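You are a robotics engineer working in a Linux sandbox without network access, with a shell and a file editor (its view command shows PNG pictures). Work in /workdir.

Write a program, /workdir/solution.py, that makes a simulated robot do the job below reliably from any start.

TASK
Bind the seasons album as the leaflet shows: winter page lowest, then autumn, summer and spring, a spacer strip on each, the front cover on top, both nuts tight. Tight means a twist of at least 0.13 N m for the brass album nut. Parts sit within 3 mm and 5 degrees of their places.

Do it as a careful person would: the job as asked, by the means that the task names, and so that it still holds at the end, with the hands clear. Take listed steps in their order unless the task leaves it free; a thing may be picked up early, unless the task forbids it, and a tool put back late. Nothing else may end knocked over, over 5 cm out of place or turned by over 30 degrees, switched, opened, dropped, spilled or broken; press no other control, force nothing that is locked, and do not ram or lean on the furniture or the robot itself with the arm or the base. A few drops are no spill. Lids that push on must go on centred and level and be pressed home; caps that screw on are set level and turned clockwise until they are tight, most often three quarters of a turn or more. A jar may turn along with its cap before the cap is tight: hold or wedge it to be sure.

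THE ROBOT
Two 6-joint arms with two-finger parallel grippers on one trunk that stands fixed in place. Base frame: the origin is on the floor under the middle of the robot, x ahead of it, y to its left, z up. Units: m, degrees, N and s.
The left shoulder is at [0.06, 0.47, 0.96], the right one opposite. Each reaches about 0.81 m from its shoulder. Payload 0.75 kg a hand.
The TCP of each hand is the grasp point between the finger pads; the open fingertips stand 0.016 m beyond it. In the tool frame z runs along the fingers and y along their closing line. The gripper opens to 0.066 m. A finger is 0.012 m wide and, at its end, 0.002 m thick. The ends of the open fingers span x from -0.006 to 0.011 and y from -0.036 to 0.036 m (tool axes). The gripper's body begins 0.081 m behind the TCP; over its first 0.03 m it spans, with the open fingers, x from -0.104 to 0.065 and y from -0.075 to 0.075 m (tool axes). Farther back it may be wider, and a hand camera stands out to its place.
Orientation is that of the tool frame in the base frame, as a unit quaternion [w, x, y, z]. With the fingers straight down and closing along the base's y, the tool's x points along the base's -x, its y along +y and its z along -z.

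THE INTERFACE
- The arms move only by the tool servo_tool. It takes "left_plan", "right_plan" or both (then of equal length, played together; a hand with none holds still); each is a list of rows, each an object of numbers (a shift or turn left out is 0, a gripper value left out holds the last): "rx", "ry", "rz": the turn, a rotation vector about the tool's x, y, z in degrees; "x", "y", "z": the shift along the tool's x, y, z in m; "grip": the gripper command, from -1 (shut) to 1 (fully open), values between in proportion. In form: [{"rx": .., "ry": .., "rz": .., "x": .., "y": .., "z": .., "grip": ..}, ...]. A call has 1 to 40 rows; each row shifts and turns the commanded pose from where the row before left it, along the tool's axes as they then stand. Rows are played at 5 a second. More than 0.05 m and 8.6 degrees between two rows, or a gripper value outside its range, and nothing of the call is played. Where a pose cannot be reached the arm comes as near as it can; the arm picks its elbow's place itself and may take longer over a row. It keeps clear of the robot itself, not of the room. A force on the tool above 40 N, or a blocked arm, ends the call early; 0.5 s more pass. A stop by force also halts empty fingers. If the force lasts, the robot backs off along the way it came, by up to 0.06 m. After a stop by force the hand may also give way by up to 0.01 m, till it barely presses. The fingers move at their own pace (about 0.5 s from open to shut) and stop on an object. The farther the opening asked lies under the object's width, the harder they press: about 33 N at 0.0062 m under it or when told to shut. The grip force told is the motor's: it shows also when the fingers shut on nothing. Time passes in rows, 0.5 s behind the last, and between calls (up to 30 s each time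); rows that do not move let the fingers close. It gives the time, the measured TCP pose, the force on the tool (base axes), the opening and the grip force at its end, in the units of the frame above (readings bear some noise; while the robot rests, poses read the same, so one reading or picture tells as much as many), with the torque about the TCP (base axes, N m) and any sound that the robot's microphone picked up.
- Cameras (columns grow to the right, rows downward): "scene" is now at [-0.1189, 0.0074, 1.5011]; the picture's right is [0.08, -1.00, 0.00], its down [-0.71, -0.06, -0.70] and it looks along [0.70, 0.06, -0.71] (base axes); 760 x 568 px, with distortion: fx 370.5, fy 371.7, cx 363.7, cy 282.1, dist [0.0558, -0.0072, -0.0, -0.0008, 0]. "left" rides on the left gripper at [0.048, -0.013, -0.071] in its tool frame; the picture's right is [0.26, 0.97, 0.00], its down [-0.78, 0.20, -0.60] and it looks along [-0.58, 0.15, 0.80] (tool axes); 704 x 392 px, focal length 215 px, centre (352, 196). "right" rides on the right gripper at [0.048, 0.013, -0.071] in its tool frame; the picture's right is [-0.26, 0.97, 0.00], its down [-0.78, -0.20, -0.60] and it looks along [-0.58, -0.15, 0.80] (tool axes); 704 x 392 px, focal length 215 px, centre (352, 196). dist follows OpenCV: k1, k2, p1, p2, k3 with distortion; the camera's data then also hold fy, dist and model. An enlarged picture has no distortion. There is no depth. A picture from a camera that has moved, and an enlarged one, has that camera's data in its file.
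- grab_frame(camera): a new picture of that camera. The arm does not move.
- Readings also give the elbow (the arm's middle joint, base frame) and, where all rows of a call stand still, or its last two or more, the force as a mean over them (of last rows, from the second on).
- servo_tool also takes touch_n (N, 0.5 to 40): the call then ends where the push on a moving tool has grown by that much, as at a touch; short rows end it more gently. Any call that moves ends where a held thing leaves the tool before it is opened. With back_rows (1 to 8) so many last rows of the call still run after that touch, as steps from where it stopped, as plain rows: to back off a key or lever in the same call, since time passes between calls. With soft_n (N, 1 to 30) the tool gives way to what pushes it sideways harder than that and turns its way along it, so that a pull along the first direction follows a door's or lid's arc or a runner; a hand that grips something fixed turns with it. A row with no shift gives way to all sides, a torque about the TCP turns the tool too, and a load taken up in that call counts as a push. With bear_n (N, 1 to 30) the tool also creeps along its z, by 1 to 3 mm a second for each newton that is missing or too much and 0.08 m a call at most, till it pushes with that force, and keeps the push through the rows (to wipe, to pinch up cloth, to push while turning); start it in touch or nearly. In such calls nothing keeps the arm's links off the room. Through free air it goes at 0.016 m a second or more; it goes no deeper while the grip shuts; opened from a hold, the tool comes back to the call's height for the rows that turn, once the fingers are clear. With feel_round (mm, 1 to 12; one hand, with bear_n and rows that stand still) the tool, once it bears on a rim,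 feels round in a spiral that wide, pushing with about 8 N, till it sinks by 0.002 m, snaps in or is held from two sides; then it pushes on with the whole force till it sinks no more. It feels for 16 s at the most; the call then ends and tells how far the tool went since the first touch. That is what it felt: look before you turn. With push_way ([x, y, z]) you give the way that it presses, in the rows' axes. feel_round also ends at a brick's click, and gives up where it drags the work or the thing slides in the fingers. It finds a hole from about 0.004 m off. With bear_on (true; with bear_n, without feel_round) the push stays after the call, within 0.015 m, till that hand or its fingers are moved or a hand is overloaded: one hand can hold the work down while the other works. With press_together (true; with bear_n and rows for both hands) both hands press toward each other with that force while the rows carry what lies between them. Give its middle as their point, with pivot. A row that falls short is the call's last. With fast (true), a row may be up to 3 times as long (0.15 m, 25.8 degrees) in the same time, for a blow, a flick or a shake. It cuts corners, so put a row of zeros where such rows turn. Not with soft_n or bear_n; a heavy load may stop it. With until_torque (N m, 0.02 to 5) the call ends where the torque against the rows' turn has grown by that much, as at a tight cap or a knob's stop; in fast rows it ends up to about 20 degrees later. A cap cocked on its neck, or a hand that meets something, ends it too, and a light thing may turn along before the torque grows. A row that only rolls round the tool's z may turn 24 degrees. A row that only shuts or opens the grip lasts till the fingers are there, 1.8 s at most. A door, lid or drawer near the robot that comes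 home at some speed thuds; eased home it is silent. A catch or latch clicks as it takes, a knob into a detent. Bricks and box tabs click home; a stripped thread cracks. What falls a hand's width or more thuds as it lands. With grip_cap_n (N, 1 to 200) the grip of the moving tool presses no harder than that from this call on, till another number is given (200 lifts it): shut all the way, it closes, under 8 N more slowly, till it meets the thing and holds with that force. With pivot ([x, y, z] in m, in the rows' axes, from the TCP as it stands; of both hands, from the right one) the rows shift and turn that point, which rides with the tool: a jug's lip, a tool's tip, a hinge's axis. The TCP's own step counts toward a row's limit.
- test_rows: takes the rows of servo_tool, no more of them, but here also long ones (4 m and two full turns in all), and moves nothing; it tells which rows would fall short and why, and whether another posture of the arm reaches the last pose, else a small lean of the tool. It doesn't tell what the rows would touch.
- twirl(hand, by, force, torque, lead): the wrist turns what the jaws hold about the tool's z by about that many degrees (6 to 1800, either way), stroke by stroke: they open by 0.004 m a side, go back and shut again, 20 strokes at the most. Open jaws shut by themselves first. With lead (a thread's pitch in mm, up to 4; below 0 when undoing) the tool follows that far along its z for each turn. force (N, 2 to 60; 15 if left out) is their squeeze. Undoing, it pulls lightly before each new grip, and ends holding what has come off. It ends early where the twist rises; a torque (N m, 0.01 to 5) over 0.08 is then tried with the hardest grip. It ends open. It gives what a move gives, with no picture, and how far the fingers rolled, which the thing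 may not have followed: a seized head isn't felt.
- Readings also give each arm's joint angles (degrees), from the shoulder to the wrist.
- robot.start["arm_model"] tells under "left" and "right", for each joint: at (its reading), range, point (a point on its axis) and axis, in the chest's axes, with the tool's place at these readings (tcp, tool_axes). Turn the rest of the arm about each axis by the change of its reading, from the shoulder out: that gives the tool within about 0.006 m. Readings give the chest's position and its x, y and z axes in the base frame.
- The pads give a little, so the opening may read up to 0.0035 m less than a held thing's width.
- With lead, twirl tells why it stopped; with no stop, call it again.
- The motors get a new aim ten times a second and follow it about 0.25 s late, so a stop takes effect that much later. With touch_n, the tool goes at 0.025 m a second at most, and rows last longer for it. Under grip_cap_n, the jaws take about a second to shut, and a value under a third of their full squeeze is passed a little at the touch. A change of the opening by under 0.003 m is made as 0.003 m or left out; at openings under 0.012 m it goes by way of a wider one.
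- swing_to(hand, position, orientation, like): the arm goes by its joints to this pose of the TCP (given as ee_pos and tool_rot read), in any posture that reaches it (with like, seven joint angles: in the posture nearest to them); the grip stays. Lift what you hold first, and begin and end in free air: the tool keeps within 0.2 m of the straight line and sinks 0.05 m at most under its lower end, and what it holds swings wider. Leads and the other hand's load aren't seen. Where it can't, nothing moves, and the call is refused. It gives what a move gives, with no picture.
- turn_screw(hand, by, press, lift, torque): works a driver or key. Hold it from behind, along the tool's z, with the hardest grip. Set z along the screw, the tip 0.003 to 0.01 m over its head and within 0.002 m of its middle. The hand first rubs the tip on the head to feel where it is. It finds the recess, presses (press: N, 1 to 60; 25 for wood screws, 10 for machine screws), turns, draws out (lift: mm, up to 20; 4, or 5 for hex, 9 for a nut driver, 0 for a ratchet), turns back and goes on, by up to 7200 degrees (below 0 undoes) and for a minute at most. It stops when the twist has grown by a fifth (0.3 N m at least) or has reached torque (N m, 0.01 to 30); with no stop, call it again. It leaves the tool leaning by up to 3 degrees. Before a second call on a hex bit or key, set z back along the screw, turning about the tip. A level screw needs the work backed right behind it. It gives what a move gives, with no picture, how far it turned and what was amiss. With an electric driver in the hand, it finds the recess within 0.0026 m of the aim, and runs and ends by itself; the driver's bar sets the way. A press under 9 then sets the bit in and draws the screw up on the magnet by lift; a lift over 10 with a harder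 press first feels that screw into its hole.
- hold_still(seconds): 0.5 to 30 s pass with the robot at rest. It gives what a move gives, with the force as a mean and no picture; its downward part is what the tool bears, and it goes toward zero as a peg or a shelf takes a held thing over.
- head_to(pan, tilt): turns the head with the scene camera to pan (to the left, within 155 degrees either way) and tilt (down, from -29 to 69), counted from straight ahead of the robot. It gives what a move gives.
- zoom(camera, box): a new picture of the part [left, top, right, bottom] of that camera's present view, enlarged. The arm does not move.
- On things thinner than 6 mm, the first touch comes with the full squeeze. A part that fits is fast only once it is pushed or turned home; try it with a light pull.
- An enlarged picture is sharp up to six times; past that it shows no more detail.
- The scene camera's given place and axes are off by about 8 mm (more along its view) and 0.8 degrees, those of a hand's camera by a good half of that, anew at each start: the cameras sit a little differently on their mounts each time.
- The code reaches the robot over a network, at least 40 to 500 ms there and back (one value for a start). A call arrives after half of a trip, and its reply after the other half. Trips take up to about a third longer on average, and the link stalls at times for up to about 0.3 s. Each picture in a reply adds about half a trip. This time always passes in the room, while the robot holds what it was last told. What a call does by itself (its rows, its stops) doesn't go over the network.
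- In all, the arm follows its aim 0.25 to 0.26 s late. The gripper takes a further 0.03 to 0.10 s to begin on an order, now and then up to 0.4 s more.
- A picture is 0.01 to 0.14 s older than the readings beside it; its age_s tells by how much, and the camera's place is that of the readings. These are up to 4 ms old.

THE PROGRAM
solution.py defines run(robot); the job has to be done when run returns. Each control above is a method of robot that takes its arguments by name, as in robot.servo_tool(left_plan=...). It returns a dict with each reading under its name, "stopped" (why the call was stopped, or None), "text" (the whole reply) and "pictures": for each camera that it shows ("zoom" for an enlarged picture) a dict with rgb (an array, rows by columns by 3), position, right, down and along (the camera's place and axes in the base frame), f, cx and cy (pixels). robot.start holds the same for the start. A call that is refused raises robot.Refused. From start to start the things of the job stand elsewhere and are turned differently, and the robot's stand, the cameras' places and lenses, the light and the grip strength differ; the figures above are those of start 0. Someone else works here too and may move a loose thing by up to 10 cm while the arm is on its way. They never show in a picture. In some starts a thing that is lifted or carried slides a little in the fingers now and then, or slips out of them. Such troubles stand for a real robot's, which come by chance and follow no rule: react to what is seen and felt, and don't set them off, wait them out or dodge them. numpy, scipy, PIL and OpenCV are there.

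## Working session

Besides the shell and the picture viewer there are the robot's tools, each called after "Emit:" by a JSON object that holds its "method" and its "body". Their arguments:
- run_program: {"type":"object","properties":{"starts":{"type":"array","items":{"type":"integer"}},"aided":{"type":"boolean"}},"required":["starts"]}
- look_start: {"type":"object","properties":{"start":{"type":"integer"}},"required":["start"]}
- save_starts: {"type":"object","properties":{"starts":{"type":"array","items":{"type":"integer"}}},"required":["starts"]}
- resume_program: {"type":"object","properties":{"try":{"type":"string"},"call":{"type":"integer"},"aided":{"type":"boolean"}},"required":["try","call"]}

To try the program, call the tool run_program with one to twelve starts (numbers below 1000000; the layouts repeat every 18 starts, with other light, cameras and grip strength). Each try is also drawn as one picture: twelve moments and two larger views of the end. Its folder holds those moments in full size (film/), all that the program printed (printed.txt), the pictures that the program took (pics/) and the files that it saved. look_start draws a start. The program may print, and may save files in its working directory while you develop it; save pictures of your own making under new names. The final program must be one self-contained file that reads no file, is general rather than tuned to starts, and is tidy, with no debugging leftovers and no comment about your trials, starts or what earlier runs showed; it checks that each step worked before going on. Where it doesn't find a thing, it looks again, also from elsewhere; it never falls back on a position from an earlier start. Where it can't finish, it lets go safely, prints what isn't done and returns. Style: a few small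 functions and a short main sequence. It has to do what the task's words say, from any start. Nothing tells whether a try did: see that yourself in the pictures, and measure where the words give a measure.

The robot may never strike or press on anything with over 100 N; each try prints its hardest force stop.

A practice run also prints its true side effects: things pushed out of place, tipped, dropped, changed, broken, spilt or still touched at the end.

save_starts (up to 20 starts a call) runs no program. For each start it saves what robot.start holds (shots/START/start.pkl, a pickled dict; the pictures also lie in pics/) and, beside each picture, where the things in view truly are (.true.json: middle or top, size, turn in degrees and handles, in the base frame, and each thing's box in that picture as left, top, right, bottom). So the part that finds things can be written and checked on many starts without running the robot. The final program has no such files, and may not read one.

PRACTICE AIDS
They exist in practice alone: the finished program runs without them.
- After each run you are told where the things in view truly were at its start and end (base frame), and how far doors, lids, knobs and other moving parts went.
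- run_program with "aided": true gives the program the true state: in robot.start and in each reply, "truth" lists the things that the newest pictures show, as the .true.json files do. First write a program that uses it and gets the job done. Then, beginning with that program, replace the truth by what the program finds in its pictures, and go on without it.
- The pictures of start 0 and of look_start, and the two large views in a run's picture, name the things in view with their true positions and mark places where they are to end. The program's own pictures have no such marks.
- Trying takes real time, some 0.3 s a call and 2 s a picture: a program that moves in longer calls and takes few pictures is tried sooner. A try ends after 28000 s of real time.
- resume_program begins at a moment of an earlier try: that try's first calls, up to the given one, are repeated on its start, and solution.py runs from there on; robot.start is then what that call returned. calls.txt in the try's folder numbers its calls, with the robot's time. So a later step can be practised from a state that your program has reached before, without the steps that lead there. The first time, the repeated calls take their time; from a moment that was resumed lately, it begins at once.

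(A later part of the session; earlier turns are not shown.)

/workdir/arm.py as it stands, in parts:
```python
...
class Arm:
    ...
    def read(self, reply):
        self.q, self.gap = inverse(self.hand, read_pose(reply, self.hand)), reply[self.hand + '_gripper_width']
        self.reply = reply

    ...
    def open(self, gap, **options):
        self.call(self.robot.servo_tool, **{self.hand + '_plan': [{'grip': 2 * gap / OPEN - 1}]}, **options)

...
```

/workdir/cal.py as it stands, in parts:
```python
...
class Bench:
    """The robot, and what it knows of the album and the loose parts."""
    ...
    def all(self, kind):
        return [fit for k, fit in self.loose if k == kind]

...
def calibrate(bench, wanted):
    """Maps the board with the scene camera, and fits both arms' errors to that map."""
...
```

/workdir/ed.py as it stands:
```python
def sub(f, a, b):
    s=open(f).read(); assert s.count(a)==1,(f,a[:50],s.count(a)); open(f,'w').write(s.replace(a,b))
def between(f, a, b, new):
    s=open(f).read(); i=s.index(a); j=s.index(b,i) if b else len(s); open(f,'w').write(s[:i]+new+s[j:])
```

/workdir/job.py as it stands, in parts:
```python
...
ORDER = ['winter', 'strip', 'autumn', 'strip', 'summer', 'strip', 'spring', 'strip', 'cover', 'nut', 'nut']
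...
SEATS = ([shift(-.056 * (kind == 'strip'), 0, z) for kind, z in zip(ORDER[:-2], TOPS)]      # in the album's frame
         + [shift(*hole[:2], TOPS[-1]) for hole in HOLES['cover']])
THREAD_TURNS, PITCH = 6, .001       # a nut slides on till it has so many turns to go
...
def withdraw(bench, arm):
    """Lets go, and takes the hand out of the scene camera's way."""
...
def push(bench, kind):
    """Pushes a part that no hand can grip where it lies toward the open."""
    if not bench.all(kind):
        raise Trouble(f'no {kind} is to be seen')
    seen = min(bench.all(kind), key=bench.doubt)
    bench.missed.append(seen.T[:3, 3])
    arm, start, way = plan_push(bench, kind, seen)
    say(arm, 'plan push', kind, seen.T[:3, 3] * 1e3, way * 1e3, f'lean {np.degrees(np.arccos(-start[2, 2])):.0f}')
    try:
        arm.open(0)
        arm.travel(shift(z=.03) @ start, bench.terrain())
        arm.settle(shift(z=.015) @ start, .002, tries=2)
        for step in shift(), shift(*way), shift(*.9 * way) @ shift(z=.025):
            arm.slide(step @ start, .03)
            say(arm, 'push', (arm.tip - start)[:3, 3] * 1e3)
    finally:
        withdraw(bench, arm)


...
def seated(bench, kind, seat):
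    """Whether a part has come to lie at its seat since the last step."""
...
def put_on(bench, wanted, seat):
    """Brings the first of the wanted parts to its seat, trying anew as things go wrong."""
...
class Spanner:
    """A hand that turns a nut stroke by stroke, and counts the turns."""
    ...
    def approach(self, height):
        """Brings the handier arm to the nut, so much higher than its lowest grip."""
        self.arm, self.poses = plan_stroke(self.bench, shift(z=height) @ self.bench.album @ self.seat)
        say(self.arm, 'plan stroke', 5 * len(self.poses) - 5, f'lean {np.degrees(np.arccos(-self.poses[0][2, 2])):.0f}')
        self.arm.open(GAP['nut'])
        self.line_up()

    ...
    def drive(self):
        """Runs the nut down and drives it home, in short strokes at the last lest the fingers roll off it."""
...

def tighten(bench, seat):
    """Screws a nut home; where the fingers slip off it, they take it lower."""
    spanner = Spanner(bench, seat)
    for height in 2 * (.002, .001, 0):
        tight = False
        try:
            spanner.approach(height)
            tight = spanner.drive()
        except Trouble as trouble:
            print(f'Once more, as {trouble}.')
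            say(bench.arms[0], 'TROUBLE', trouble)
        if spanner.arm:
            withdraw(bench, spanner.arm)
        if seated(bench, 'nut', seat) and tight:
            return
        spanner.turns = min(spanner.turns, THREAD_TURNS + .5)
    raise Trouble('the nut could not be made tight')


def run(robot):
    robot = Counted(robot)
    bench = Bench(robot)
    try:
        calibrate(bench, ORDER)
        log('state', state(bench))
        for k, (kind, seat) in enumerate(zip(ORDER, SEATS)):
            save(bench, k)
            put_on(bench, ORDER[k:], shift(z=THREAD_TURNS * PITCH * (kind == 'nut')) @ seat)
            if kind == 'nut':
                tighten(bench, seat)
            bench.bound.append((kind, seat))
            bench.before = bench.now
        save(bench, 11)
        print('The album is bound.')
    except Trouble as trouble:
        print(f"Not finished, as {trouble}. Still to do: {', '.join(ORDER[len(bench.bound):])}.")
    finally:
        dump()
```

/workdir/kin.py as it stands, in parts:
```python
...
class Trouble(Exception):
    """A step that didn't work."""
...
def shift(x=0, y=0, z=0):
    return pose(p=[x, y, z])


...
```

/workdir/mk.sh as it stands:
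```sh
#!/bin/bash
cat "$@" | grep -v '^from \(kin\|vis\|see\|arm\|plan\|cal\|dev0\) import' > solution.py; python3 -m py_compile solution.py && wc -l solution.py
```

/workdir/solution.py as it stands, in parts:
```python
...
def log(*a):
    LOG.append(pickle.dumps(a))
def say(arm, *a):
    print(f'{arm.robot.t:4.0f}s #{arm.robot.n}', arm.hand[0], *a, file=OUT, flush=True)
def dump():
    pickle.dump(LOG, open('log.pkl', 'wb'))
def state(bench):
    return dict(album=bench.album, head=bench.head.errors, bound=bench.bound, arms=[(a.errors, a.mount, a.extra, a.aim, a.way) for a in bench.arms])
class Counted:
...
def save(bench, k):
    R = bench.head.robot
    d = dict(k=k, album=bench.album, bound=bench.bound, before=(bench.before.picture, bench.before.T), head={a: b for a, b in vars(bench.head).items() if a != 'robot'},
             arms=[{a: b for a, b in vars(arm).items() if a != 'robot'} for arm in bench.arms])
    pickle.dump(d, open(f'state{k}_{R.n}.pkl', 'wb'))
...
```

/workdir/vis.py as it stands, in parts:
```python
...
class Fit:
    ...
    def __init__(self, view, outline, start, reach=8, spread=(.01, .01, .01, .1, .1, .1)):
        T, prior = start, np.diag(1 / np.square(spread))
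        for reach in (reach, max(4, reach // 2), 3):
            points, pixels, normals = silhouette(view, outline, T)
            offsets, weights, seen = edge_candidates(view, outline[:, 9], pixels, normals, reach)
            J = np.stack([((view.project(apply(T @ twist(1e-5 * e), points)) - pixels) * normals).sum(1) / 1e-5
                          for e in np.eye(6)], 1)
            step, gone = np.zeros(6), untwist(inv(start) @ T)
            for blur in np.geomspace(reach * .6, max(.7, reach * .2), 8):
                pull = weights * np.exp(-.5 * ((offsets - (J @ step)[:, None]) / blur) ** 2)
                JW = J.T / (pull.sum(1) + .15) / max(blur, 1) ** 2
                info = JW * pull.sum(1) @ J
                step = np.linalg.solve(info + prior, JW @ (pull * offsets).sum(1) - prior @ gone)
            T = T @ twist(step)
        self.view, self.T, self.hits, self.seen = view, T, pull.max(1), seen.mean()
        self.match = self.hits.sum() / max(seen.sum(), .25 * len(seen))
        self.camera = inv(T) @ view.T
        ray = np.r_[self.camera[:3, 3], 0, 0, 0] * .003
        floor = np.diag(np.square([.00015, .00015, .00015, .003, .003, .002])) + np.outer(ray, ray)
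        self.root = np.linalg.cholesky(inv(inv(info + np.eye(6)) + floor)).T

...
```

```bash
cd /workdir; cat > _e.py <<'EOF'
from ed import *
between('job.py', 'def tighten(bench, seat):', None, '''def tighten(bench, seat):
    """Screws a nut home, taking it lower where the fingers slip off it; tells whether it was felt to be tight."""
    spanner = Spanner(bench, seat)
    for height in 2 * (.002, .001, 0):
        tight = False
        try:
            spanner.approach(height)
            tight = spanner.drive()
        except Trouble as trouble:
            print(f'Once more, as {trouble}.')
            say(bench.arms[0], 'TROUBLE', trouble)
        if spanner.arm:
            withdraw(bench, spanner.arm)
        down = seated(bench, 'nut', seat)
        if down and tight:
            return True
        spanner.turns = min(spanner.turns, THREAD_TURNS + .5)
    if not down:
        raise Trouble('the nut could not be screwed down')
    return False


def run(robot):
    robot = Counted(robot)
    bench, tight = Bench(robot), []
    try:
        calibrate(bench, ORDER)
        log('state', state(bench))
        for k, (kind, seat) in enumerate(zip(ORDER, SEATS)):
            save(bench, k)
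            put_on(bench, ORDER[k:], shift(z=THREAD_TURNS * PITCH * (kind == 'nut')) @ seat)
            if kind == 'nut':
                tight.append(tighten(bench, seat))
            bench.bound.append((kind, seat))
            bench.before = bench.now
        save(bench, 11)
        print('The album is bound.' if all(tight) else 'Not finished: all parts are on, but a nut was not felt to be tight.')
    except (Trouble, robot.Refused) as trouble:
        print(f"Not finished, as {trouble}. Still to do: {', '.join(ORDER[len(bench.bound):])}.")
    finally:
        dump()
''')
sub('vis.py', """        self.view, self.T, self.hits, self.seen = view, T, pull.max(1), seen.mean()
        self.match = self.hits.sum() / max(seen.sum(), .25 * len(seen))
""", """        self.view, self.T, self.seen = view, T, seen.mean()
        self.match = pull.max(1).sum() / max(seen.sum(), .25 * len(seen))
""")
EOF
python3 _e.py; grep -n 'hits' kin.py vis.py arm.py cal.py plan.py job.py
cat > final.py <<'EOF'
import re
parts = []
for f in 'kin vis arm cal plan job'.split():
    lines = [l for l in open(f + '.py').read().split('\n')
             if not re.match(r'from (kin|vis|see|arm|plan|cal|dev0) import', l)
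             and not re.match(r'\s*(say|log|save)\(|\s*robot = Counted', l)]
    parts.append('\n'.join(lines).replace('    finally:\n        dump()\n', '').strip('\n'))
open('solution.py', 'w').write('\n\n\n'.join(parts) + '\n')
EOF
python3 final.py; python3 -m py_compile solution.py; wc -l solution.py; python3 -m pyflakes solution.py 2>&1 | head
grep -nE 'say\(|log\(|save\(|dump|Counted|truth|MD\b|open\(.*\.(txt|pkl)|pickle|AIDED|state\(' solution.py
python3 - <<'EOF'
import ast, builtins, collections, symtable
src=open('/workdir/solution.py').read(); t=ast.parse(src)
defs={}
for n in t.body:
    if isinstance(n,(ast.FunctionDef,ast.ClassDef)): defs[n.name]=n.lineno
    elif isinstance(n,ast.Assign):
        for x in ast.walk(n.targets[0]):
            if isinstance(x,ast.Name): defs[x.id]=n.lineno
    elif isinstance(n,(ast.Import,ast.ImportFrom)):
        for a in n.names: defs[a.asname or a.name]=n.lineno
loads=collections.Counter(n.id for n in ast.walk(t) if isinstance(n,ast.Name) and isinstance(n.ctx,ast.Load))
attrs=collections.Counter(n.attr for n in ast.walk(t) if isinstance(n,ast.Attribute) and isinstance(n.ctx,ast.Load))
print('unused top', [d for d in defs if not loads[d]])
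print('unused methods', [m.name for c in t.body if isinstance(c,ast.ClassDef) for m in c.body if isinstance(m,ast.FunctionDef) and not attrs[m.name] and m.name!='__init__'])
print('unused attrs', {n.attr for n in ast.walk(t) if isinstance(n,ast.Attribute) and isinstance(n.ctx,ast.Store) and not attrs[n.attr]})
def walk(s):
    for y in s.get_symbols():
        if y.is_global() and y.is_referenced() and y.get_name() not in defs and not hasattr(builtins,y.get_name()): print('undefined',s.get_name(),y.get_name())
    for c in s.get_children(): walk(c)
walk(symtable.symtable(src,'s','exec'))
for f in ast.walk(t):
    if isinstance(f,ast.FunctionDef):
        st={n.id for n in ast.walk(f) if isinstance(n,ast.Name) and isinstance(n.ctx,ast.Store)}|{a.arg for a in f.args.args}
        ld={n.id for n in ast.walk(f) if isinstance(n,ast.Name) and isinstance(n.ctx,ast.Load)}
        if st-ld-{'_','self'}: print('unused local',f.name,st-ld-{'_','self'})
names=collections.Counter(n.name for n in t.body if isinstance(n,(ast.FunctionDef,ast.ClassDef))); print([n for n in names if names[n]>1])
print(max(map(len,src.split('\n'))), sum(len(l)>130 for l in src.split('\n')))
EOF
sed -n '/the steps/,$p' solution.py
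```

```text
1276 solution.py
python3.13: No module named pyflakes
unused top ['run']
unused methods []
unused attrs set()
undefined top kind
undefined top z
undefined top hole
[]
133 2
# ---------------------------------------------------------------- the steps

ORDER = ['winter', 'strip', 'autumn', 'strip', 'summer', 'strip', 'spring', 'strip', 'cover', 'nut', 'nut']
TOPS = np.cumsum([THICK[kind] for kind in ORDER[:-1]])
SEATS = ([shift(-.056 * (kind == 'strip'), 0, z) for kind, z in zip(ORDER[:-2], TOPS)]      # in the album's frame
         + [shift(*hole[:2], TOPS[-1]) for hole in HOLES['cover']])
THREAD_TURNS, PITCH = 6, .001       # a nut slides on till it has so many turns to go
NUT_GRIP = 30       # N; the fingers slip round a tight nut before its thread comes to harm
SNUG, FIRM = .1, .3     # N m; the twist that tells of a nut's seat, and the most that it is then driven with


def sighted(arm, kind, T):
    """The fit of a part that the hand's camera finds close to a pose."""
    view, knob = arm.look(), shift(*KNOB[kind])

    def fit_from(start, nudge):
        return Fit(view, OUTLINE[kind], start @ knob @ twist(nudge) @ inv(knob), 10, (.003, .003, .002, .04, .04, .05))
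    fit = fit_from(T, np.zeros(6))
    for again in range(2):
        if fit.match < .5:
            others = [fit_from(fit.T if again else T, n * nudge)
                      for nudge in np.diag([.006] * 3 + [.12] * 3) for n in (-2, -1, 1, 2)]
            fit = max([fit] + [other for other in others if other.match > fit.match + .08], key=lambda fit: fit.match)
    if fit.match < .35:
        raise Trouble(f'the {kind} is not where it should be')
    return fit


def shut_on(arm, kind, **options):
    arm.open(0, **options)
    if abs(arm.gap - WIDTH[kind]) > .008:
        raise Trouble(f'the fingers missed the {kind}')


def grasp(bench, arm, kind, seen, grip, gap):
    """Looks at a part from close by and shuts the fingers on it; gives its pose."""
    arm.open(gap)
    arm.travel(seen.T @ shift(z=.05) @ grip, bench.terrain())
    fits = [seen, sighted(arm, kind, seen.T)]
    T = fuse(fits)
    if abs((T - seen.T)[2, 3]) < .003 and (kind == 'nut' or min(T[2, 2], seen.T[2, 2]) > .9995):
        T = fuse(fits, seen.T[2, 3])
    arm.slide(T @ shift(z=.014) @ grip)
    arm.settle(T @ shift(z=.014) @ grip, .002, tries=2)
    arm.slide(T @ grip)
    arm.settle(T @ grip, .0013, .6)
    shut_on(arm, kind)
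    return T


class Load:
    """A part in the fingers."""

    def __init__(self, bench, arm, kind, T, terrain):
        self.bench, self.arm, self.kind, self.terrain = bench, arm, kind, terrain
        self.held = inv(arm.tip) @ T

    @property
    def T(self):
        return self.arm.tip @ self.held

    def hand(self, place, height=0):
        """The pose of the fingertips that holds the part at a height over a place."""
        return shift(z=height) @ place @ inv(self.held)

    def strain(self, place):
        return strain(self.arm.hand, self.hand(place, .004), self.terrain, finger_points(self.arm.gap), .597)

    def measure(self):
        """Sees how the part sits in the fingers by now."""
        fit = sighted(self.arm, self.kind, self.T)
        ray = unit((fit.T - fit.view.T)[:3, 3]) * (self.kind == 'nut')      # a nut is too small to tell its distance
        self.held = inv(self.arm.tip) @ shift(*ray * (ray @ (self.T - fit.T)[:3, 3])) @ fit.T
        return fit.view

    def sight_goal(self, view, goal):
        """A nut's goal, moved most of the way to where the cover in the hand's view puts it."""
        view.hide(apply(self.T, solid('nut') * [1.1, 1.1, 1]))
        cover = dict(self.bench.stack)['cover']
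        fit = Fit(view, OUTLINE['cover'], cover, 10, (.003, .003, .003, .02, .02, .02))
        move = (fit.T @ inv(cover) @ goal - goal)[:3, 3]
        return shift(*.75 * move) @ goal if fit.match > .33 and norm(move) < .007 else goal

    def carry(self, place, height):
        self.arm.travel(self.hand(place, height), self.terrain, apply(self.held, solid(self.kind)), .012)

    def put_down(self, place):
        self.carry(place, .014)
        with suppress(Trouble):
            self.measure()
        self.arm.slide(self.hand(place, -.0015), .04)

    def lower(self, place, height, shake):
        """Shakes the part down toward a height over its place; gives the height at which its higher hole ends."""
        self.arm.wiggle(self.hand(place, height), shake)
        self.measure()
        return hole_offsets(self.kind, self.T, place)[:, 2].max()

    def spiral(self, place, count):
        """Places ever farther round one. They lie toward the shoulder, because pressing drives the hand outward."""
        inward = unit((shoulder(self.arm.hand) - place[:3, 3]) * [1, 1, 0])
        return [shift(*.0006 * inward + .001 * np.sqrt(k) * rot_z(2.4 * (k - 1)) @ inward) @ place for k in range(count)]

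    def find_posts(self, goal):
        """Tries places round the goal till the posts' ends enter the holes; gives the place where the part then is."""
        top = entry(self.bench, self.kind, goal)
        self.carry(goal, top + .014)
        view = self.measure()
        if self.kind == 'nut':
            goal = self.sight_goal(view, goal)
        for place in self.spiral(goal, 11):
            if not np.isfinite(self.strain(shift(z=top) @ place)):
                break
            self.arm.slide(self.hand(place, top + .006))
            self.arm.settle(self.hand(place, top + .005), .001, tries=3)
            if self.lower(place, top - .006, 1) < top - .002:
                return shift(*hole_offsets(self.kind, self.T, goal).mean(0)[:2] / 2) @ goal
        self.arm.slide(shift(z=.008) @ self.arm.tip)
        raise Trouble(f'the {self.kind} did not go over the posts')

    def thread(self, goal):
        """Lowers the part along the posts in short stages, levelling it anew after each and easing it where it catches."""
        places = self.spiral(goal if on_posts(self.bench, self.kind, self.T, goal) else self.find_posts(goal), 7)
        height, catches = hole_offsets(self.kind, self.T, goal)[:, 2].max(), 0
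        enough = min(.003, entry(self.bench, self.kind, goal) - TIP_LENGTH - .001)
        for _ in range(0 if self.kind == 'nut' else 25):
            if height < enough or catches == len(places):
                break
            if catches:
                self.arm.settle(self.hand(places[catches], height + .002), .0008, tries=2)
            start, target = height, max(height - (.008 if self.kind in FLATS or catches else .012), -.003)
            height = self.lower(places[catches], target, .8 if catches else .55)
            catches = catches + 1 if start - height < (start - target) / 4 else 0


def withdraw(bench, arm):
    """Lets go, and takes the hand out of the scene camera's way."""
    for _ in range(3):
        with suppress(Trouble):
            arm.open(min(OPEN, max(arm.gap, .018) + .012))
            arm.slide(shift(z=.025) @ arm.tip)
            arm.travel(arm.rest, bench.terrain(), margin=.03)
            return arm.swing(arm.rest)


def easiest(bench, kind, goal):
    """The easiest first leg of a loose part toward its goal, if any; one that lies on or by the stack goes first."""
    choices = []
    for fit in bench.all(kind):
        x, y, z = (inv(bench.album) @ fit.T)[:3, 3]
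        in_the_way = (abs(x) < .115 and y > -.095) or z > THICK[kind] - THICK['back'] + .002
        for cramped in (False, True):
            cost, *leg = plan(bench, kind, fit, goal, cramped)
            if np.isfinite(cost):
                cost += 50 * max(0, .7 - fit.match) + 15 * bench.doubt(fit) + 5 * cramped - 25 * in_the_way
                choices.append((cost, fit, *leg))
                break
    return min(choices, key=lambda choice: choice[0])[1:] if choices else None


def push(bench, kind):
    """Pushes a part that no hand can grip where it lies toward the open."""
    if not bench.all(kind):
        raise Trouble(f'no {kind} is to be seen')
    seen = min(bench.all(kind), key=bench.doubt)
    bench.missed.append(seen.T[:3, 3])
    arm, start, way = plan_push(bench, kind, seen)
    try:
        arm.open(0)
        arm.travel(shift(z=.03) @ start, bench.terrain())
        arm.settle(shift(z=.015) @ start, .002, tries=2)
        for step in shift(), shift(*way), shift(*.9 * way) @ shift(z=.025):
            arm.slide(step @ start, .03)
    finally:
        withdraw(bench, arm)


def transfer(bench, kind, seen, arm, grip, gap, place, last):
    """Moves a loose part one leg toward its goal; if that fails, it is put down again."""
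    load = None
    try:
        load = Load(bench, arm, kind, grasp(bench, arm, kind, seen, grip, gap), bench.terrain(seen))
        (load.thread if last else load.put_down)(place)
    except Trouble:
        bench.missed.append(seen.T[:3, 3])
        if load and not on_posts(bench, kind, load.T, place):
            with suppress(Trouble):
                shut_on(arm, kind)
                load.put_down(min(spots(bench, kind, load.terrain) or [seen.T], key=load.strain))
        raise
    finally:
        withdraw(bench, arm)


def seated(bench, kind, seat):
    """Whether a part has come to lie at its seat since the last step."""
    bench.look_at_album()
    goal = bench.album @ seat
    fit = Fit(bench.now, OUTLINE[kind], goal, 10, (.003, .003, .0002, .003, .003, .03))
    return (fit.match > .3 and norm(hole_offsets(kind, fit.T, goal), axis=1).max() < .003
            and recoloured(kind, bench.now, goal, bench.before, goal))


def put_on(bench, wanted, seat):
    """Brings the first of the wanted parts to its seat, trying anew as things go wrong."""
    kind, bench.missed = wanted[0], []
    for _ in range(12):
        bench.survey(wanted)
        try:
            if leg := easiest(bench, kind, bench.album @ seat):
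                transfer(bench, kind, *leg)
            else:
                push(bench, kind)
        except Trouble as trouble:
            print(f'Once more, as {trouble}.')
        if seated(bench, kind, seat):
            return
    raise Trouble(f'the {kind} could not be put on')


class Spanner:
    """A hand that turns a nut stroke by stroke, and counts the turns."""

    def __init__(self, bench, seat):
        self.bench, self.seat, self.turns = bench, seat, 0
        self.arm, self.poses, self.halted = None, [], False

    def approach(self, height):
        """Brings the handier arm to the nut, so much higher than its lowest grip."""
        self.arm, self.poses = plan_stroke(self.bench, shift(z=height) @ self.bench.album @ self.seat)
        self.arm.open(GAP['nut'])
        self.line_up()

    def line_up(self):
        """Sets the open fingers round the nut, from above and with the command fixed anew."""
        self.arm.travel(shift(z=.03) @ self.poses[0], self.bench.terrain())
        self.arm.swing(shift(z=.035) @ self.poses[0])
        self.arm.settle(shift(z=.02) @ self.poses[0], .0015, tries=3)
        self.arm.slide(self.poses[0])
        self.halted = False

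    def stroke(self, degrees, limit):
        """Turns the nut by so much at most and goes back open; tells whether the twist reached the limit."""
        drift = (self.arm.tip - self.poses[0])[:3, 3]
        if self.halted or norm(drift[:2]) > .0045 or not -.0025 < drift[2] < .002:     # the hand sinks after a stop
            self.line_up()
        arm, start = self.arm, self.arm.tip
        shut_on(arm, 'nut', grip_cap_n=NUT_GRIP)
        try:
            arm.play(arm.leg(self.poses[:int(degrees / 5) + 1]), learn=0, until_torque=limit)
        except Trouble as trouble:
            if 'torque' not in str(trouble):
                raise
        self.halted, turned = bool(arm.reply['stopped']), -np.degrees(heading(arm.tip @ inv(start)))
        self.turns += turned / 360
        n = min(len(self.poses), max(2, round(turned / 5) + 1))
        arm.open(GAP['nut'] - .006)
        arm.play(arm.leg(self.poses[:n][::-1]))
        return self.halted

    def drive(self):
        """Runs the nut down and drives it home, in short strokes at the last lest the fingers roll off it."""
        for _ in range(100):
            if self.stroke(max(30, 360 * (THREAD_TURNS - .2 - self.turns)), SNUG):
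                for _ in range(4):
                    self.stroke(30, FIRM)
                if self.turns > THREAD_TURNS + .6:
                    return True
            if self.turns > THREAD_TURNS + 2:
                break
        return False


def tighten(bench, seat):
    """Screws a nut home, taking it lower where the fingers slip off it; tells whether it was felt to be tight."""
    spanner = Spanner(bench, seat)
    for height in 2 * (.002, .001, 0):
        tight = False
        try:
            spanner.approach(height)
            tight = spanner.drive()
        except Trouble as trouble:
            print(f'Once more, as {trouble}.')
        if spanner.arm:
            withdraw(bench, spanner.arm)
        down = seated(bench, 'nut', seat)
        if down and tight:
            return True
        spanner.turns = min(spanner.turns, THREAD_TURNS + .5)
    if not down:
        raise Trouble('the nut could not be screwed down')
    return False


def run(robot):
    bench, tight = Bench(robot), []
    try:
        calibrate(bench, ORDER)
        for k, (kind, seat) in enumerate(zip(ORDER, SEATS)):
            put_on(bench, ORDER[k:], shift(z=THREAD_TURNS * PITCH * (kind == 'nut')) @ seat)
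            if kind == 'nut':
                tight.append(tighten(bench, seat))
            bench.bound.append((kind, seat))
            bench.before = bench.now
        print('The album is bound.' if all(tight) else 'Not finished: all parts are on, but a nut was not felt to be tight.')
    except (Trouble, robot.Refused) as trouble:
        print(f"Not finished, as {trouble}. Still to do: {', '.join(ORDER[len(bench.bound):])}.")
```

```bash
cd /workdir; awk 'length>125{print FILENAME": "FNR": "length}' solution.py; grep -n -B3 -A2 '^# -----' solution.py | cut -c1-110; grep -n '#' solution.py | grep -v '# -----' | sed 's/.*#/#/' ; (cd /tmp/w; cp /workdir/solution.py fin.py; python3 -c "import fin; print(len(fin.SEATS))")
```

```text
solution.py: 199: 133
solution.py: 642: 128
solution.py: 759: 127
solution.py: 787: 128
solution.py: 829: 127
solution.py: 859: 131
solution.py: 907: 129
solution.py: 916: 126
19-    """A step that didn't work."""
20-
21-
22:# ---------------------------------------------------------------- poses
23-
24-def rot_z(a):
--
74-    return rot_z(azimuth) @ rot_y(np.pi - lean)
75-
76-
77:# ---------------------------------------------------------------- the arms' geometry
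78-
79-SIDE = {'left': 1, 'right': -1}
--
133-    return pose(Rotation.from_quat(np.roll(reply[hand + '_tool_rot'], -1)).as_matrix(), reply[hand + '_ee_
134-
135-
136:# ---------------------------------------------------------------- the parts' outlines
137-# An outline has a row for each bit of edge, in the part's frame (origin: the middle of its top face):
138-# place (0:3), tangent (3:6), the way to its paint (6:9), which paint (9), the depth of the side wall
--
205-REST = .008     # the bars that pages and cover are laid out on
206-
207-
208:# ---------------------------------------------------------------- seeing
209-
210-def camera_pose(picture):
--
387-    return Fit(view, OUTLINE[kind], fit.T, 5)
388-
389-
390:# ---------------------------------------------------------------- the robot
391-
392-BODY = apply(inv(TIP), np.vstack([block((-.025, .025), (-.075, .075), (-.108, -.081)),
--
566-        return pose(pointing(0, 0), [.3, .5 * SIDE[self.hand], 1.03])
567-
568-
569:# ---------------------------------------------------------------- the bench
570-
571-RESTS = [(-.335, -.112), (-.335, 0), (-.17, -.112), (-.17, 0), (.17, -.112)]    # the board's pairs of bar
--
743-            self.search(views, wanted)
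744-
745-
746:# ---------------------------------------------------------------- calibration
747-
748-def adjust(eyes, parts, sightings):
--
837-    bench.before.T = bench.head.camera(bench.before.reading, bench.head.errors)
838-
839-
840:# ---------------------------------------------------------------- planning
841-
842-GAP = dict(strip=.042, nut=.042, cover=.062, **{kind: .058 for kind in PAGES})     # the opening before a 
--
967-    return arm, poses
968-
969-
970:# ---------------------------------------------------------------- the steps
971-
972-ORDER = ['winter', 'strip', 'autumn', 'strip', 'summer', 'strip', 'spring', 'strip', 'cover', 'nut', 'nut'
# the point between the fingers' ends, from the TCP
# An outline has a row for each bit of edge, in the part's frame (origin: the middle of its top face):
# place (0:3), tangent (3:6), the way to its paint (6:9), which paint (9), the depth of the side wall
# that shows below it (10) and, for the flanks of a round rod, the signed radius (11).
# Lab
# the bars that pages and cover are laid out on
# the shoulder's friction is too great to be shaken free
# the board's pairs of bars, from the album
# the posts' height over the back cover, and that of their thinner, threaded ends
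# the back cover's pose, (kind, fit), (kind, seat)
# the newest view of the album, and the one after the last step
# the places from which this step has failed to bring its part
# these look like strips
# the opening before a grasp
# how many ways round a part fits
# A page pivots about the fingers' closing line, the more easily the farther that line passes from its holes.
# in the album's frame
# a nut slides on till it has so many turns to go
# N; the fingers slip round a tight nut before its thread comes to harm
# N m; the twist that tells of a nut's seat, and the most that it is then driven with
# a nut is too small to tell its distance
# the hand sinks after a stop
11
```

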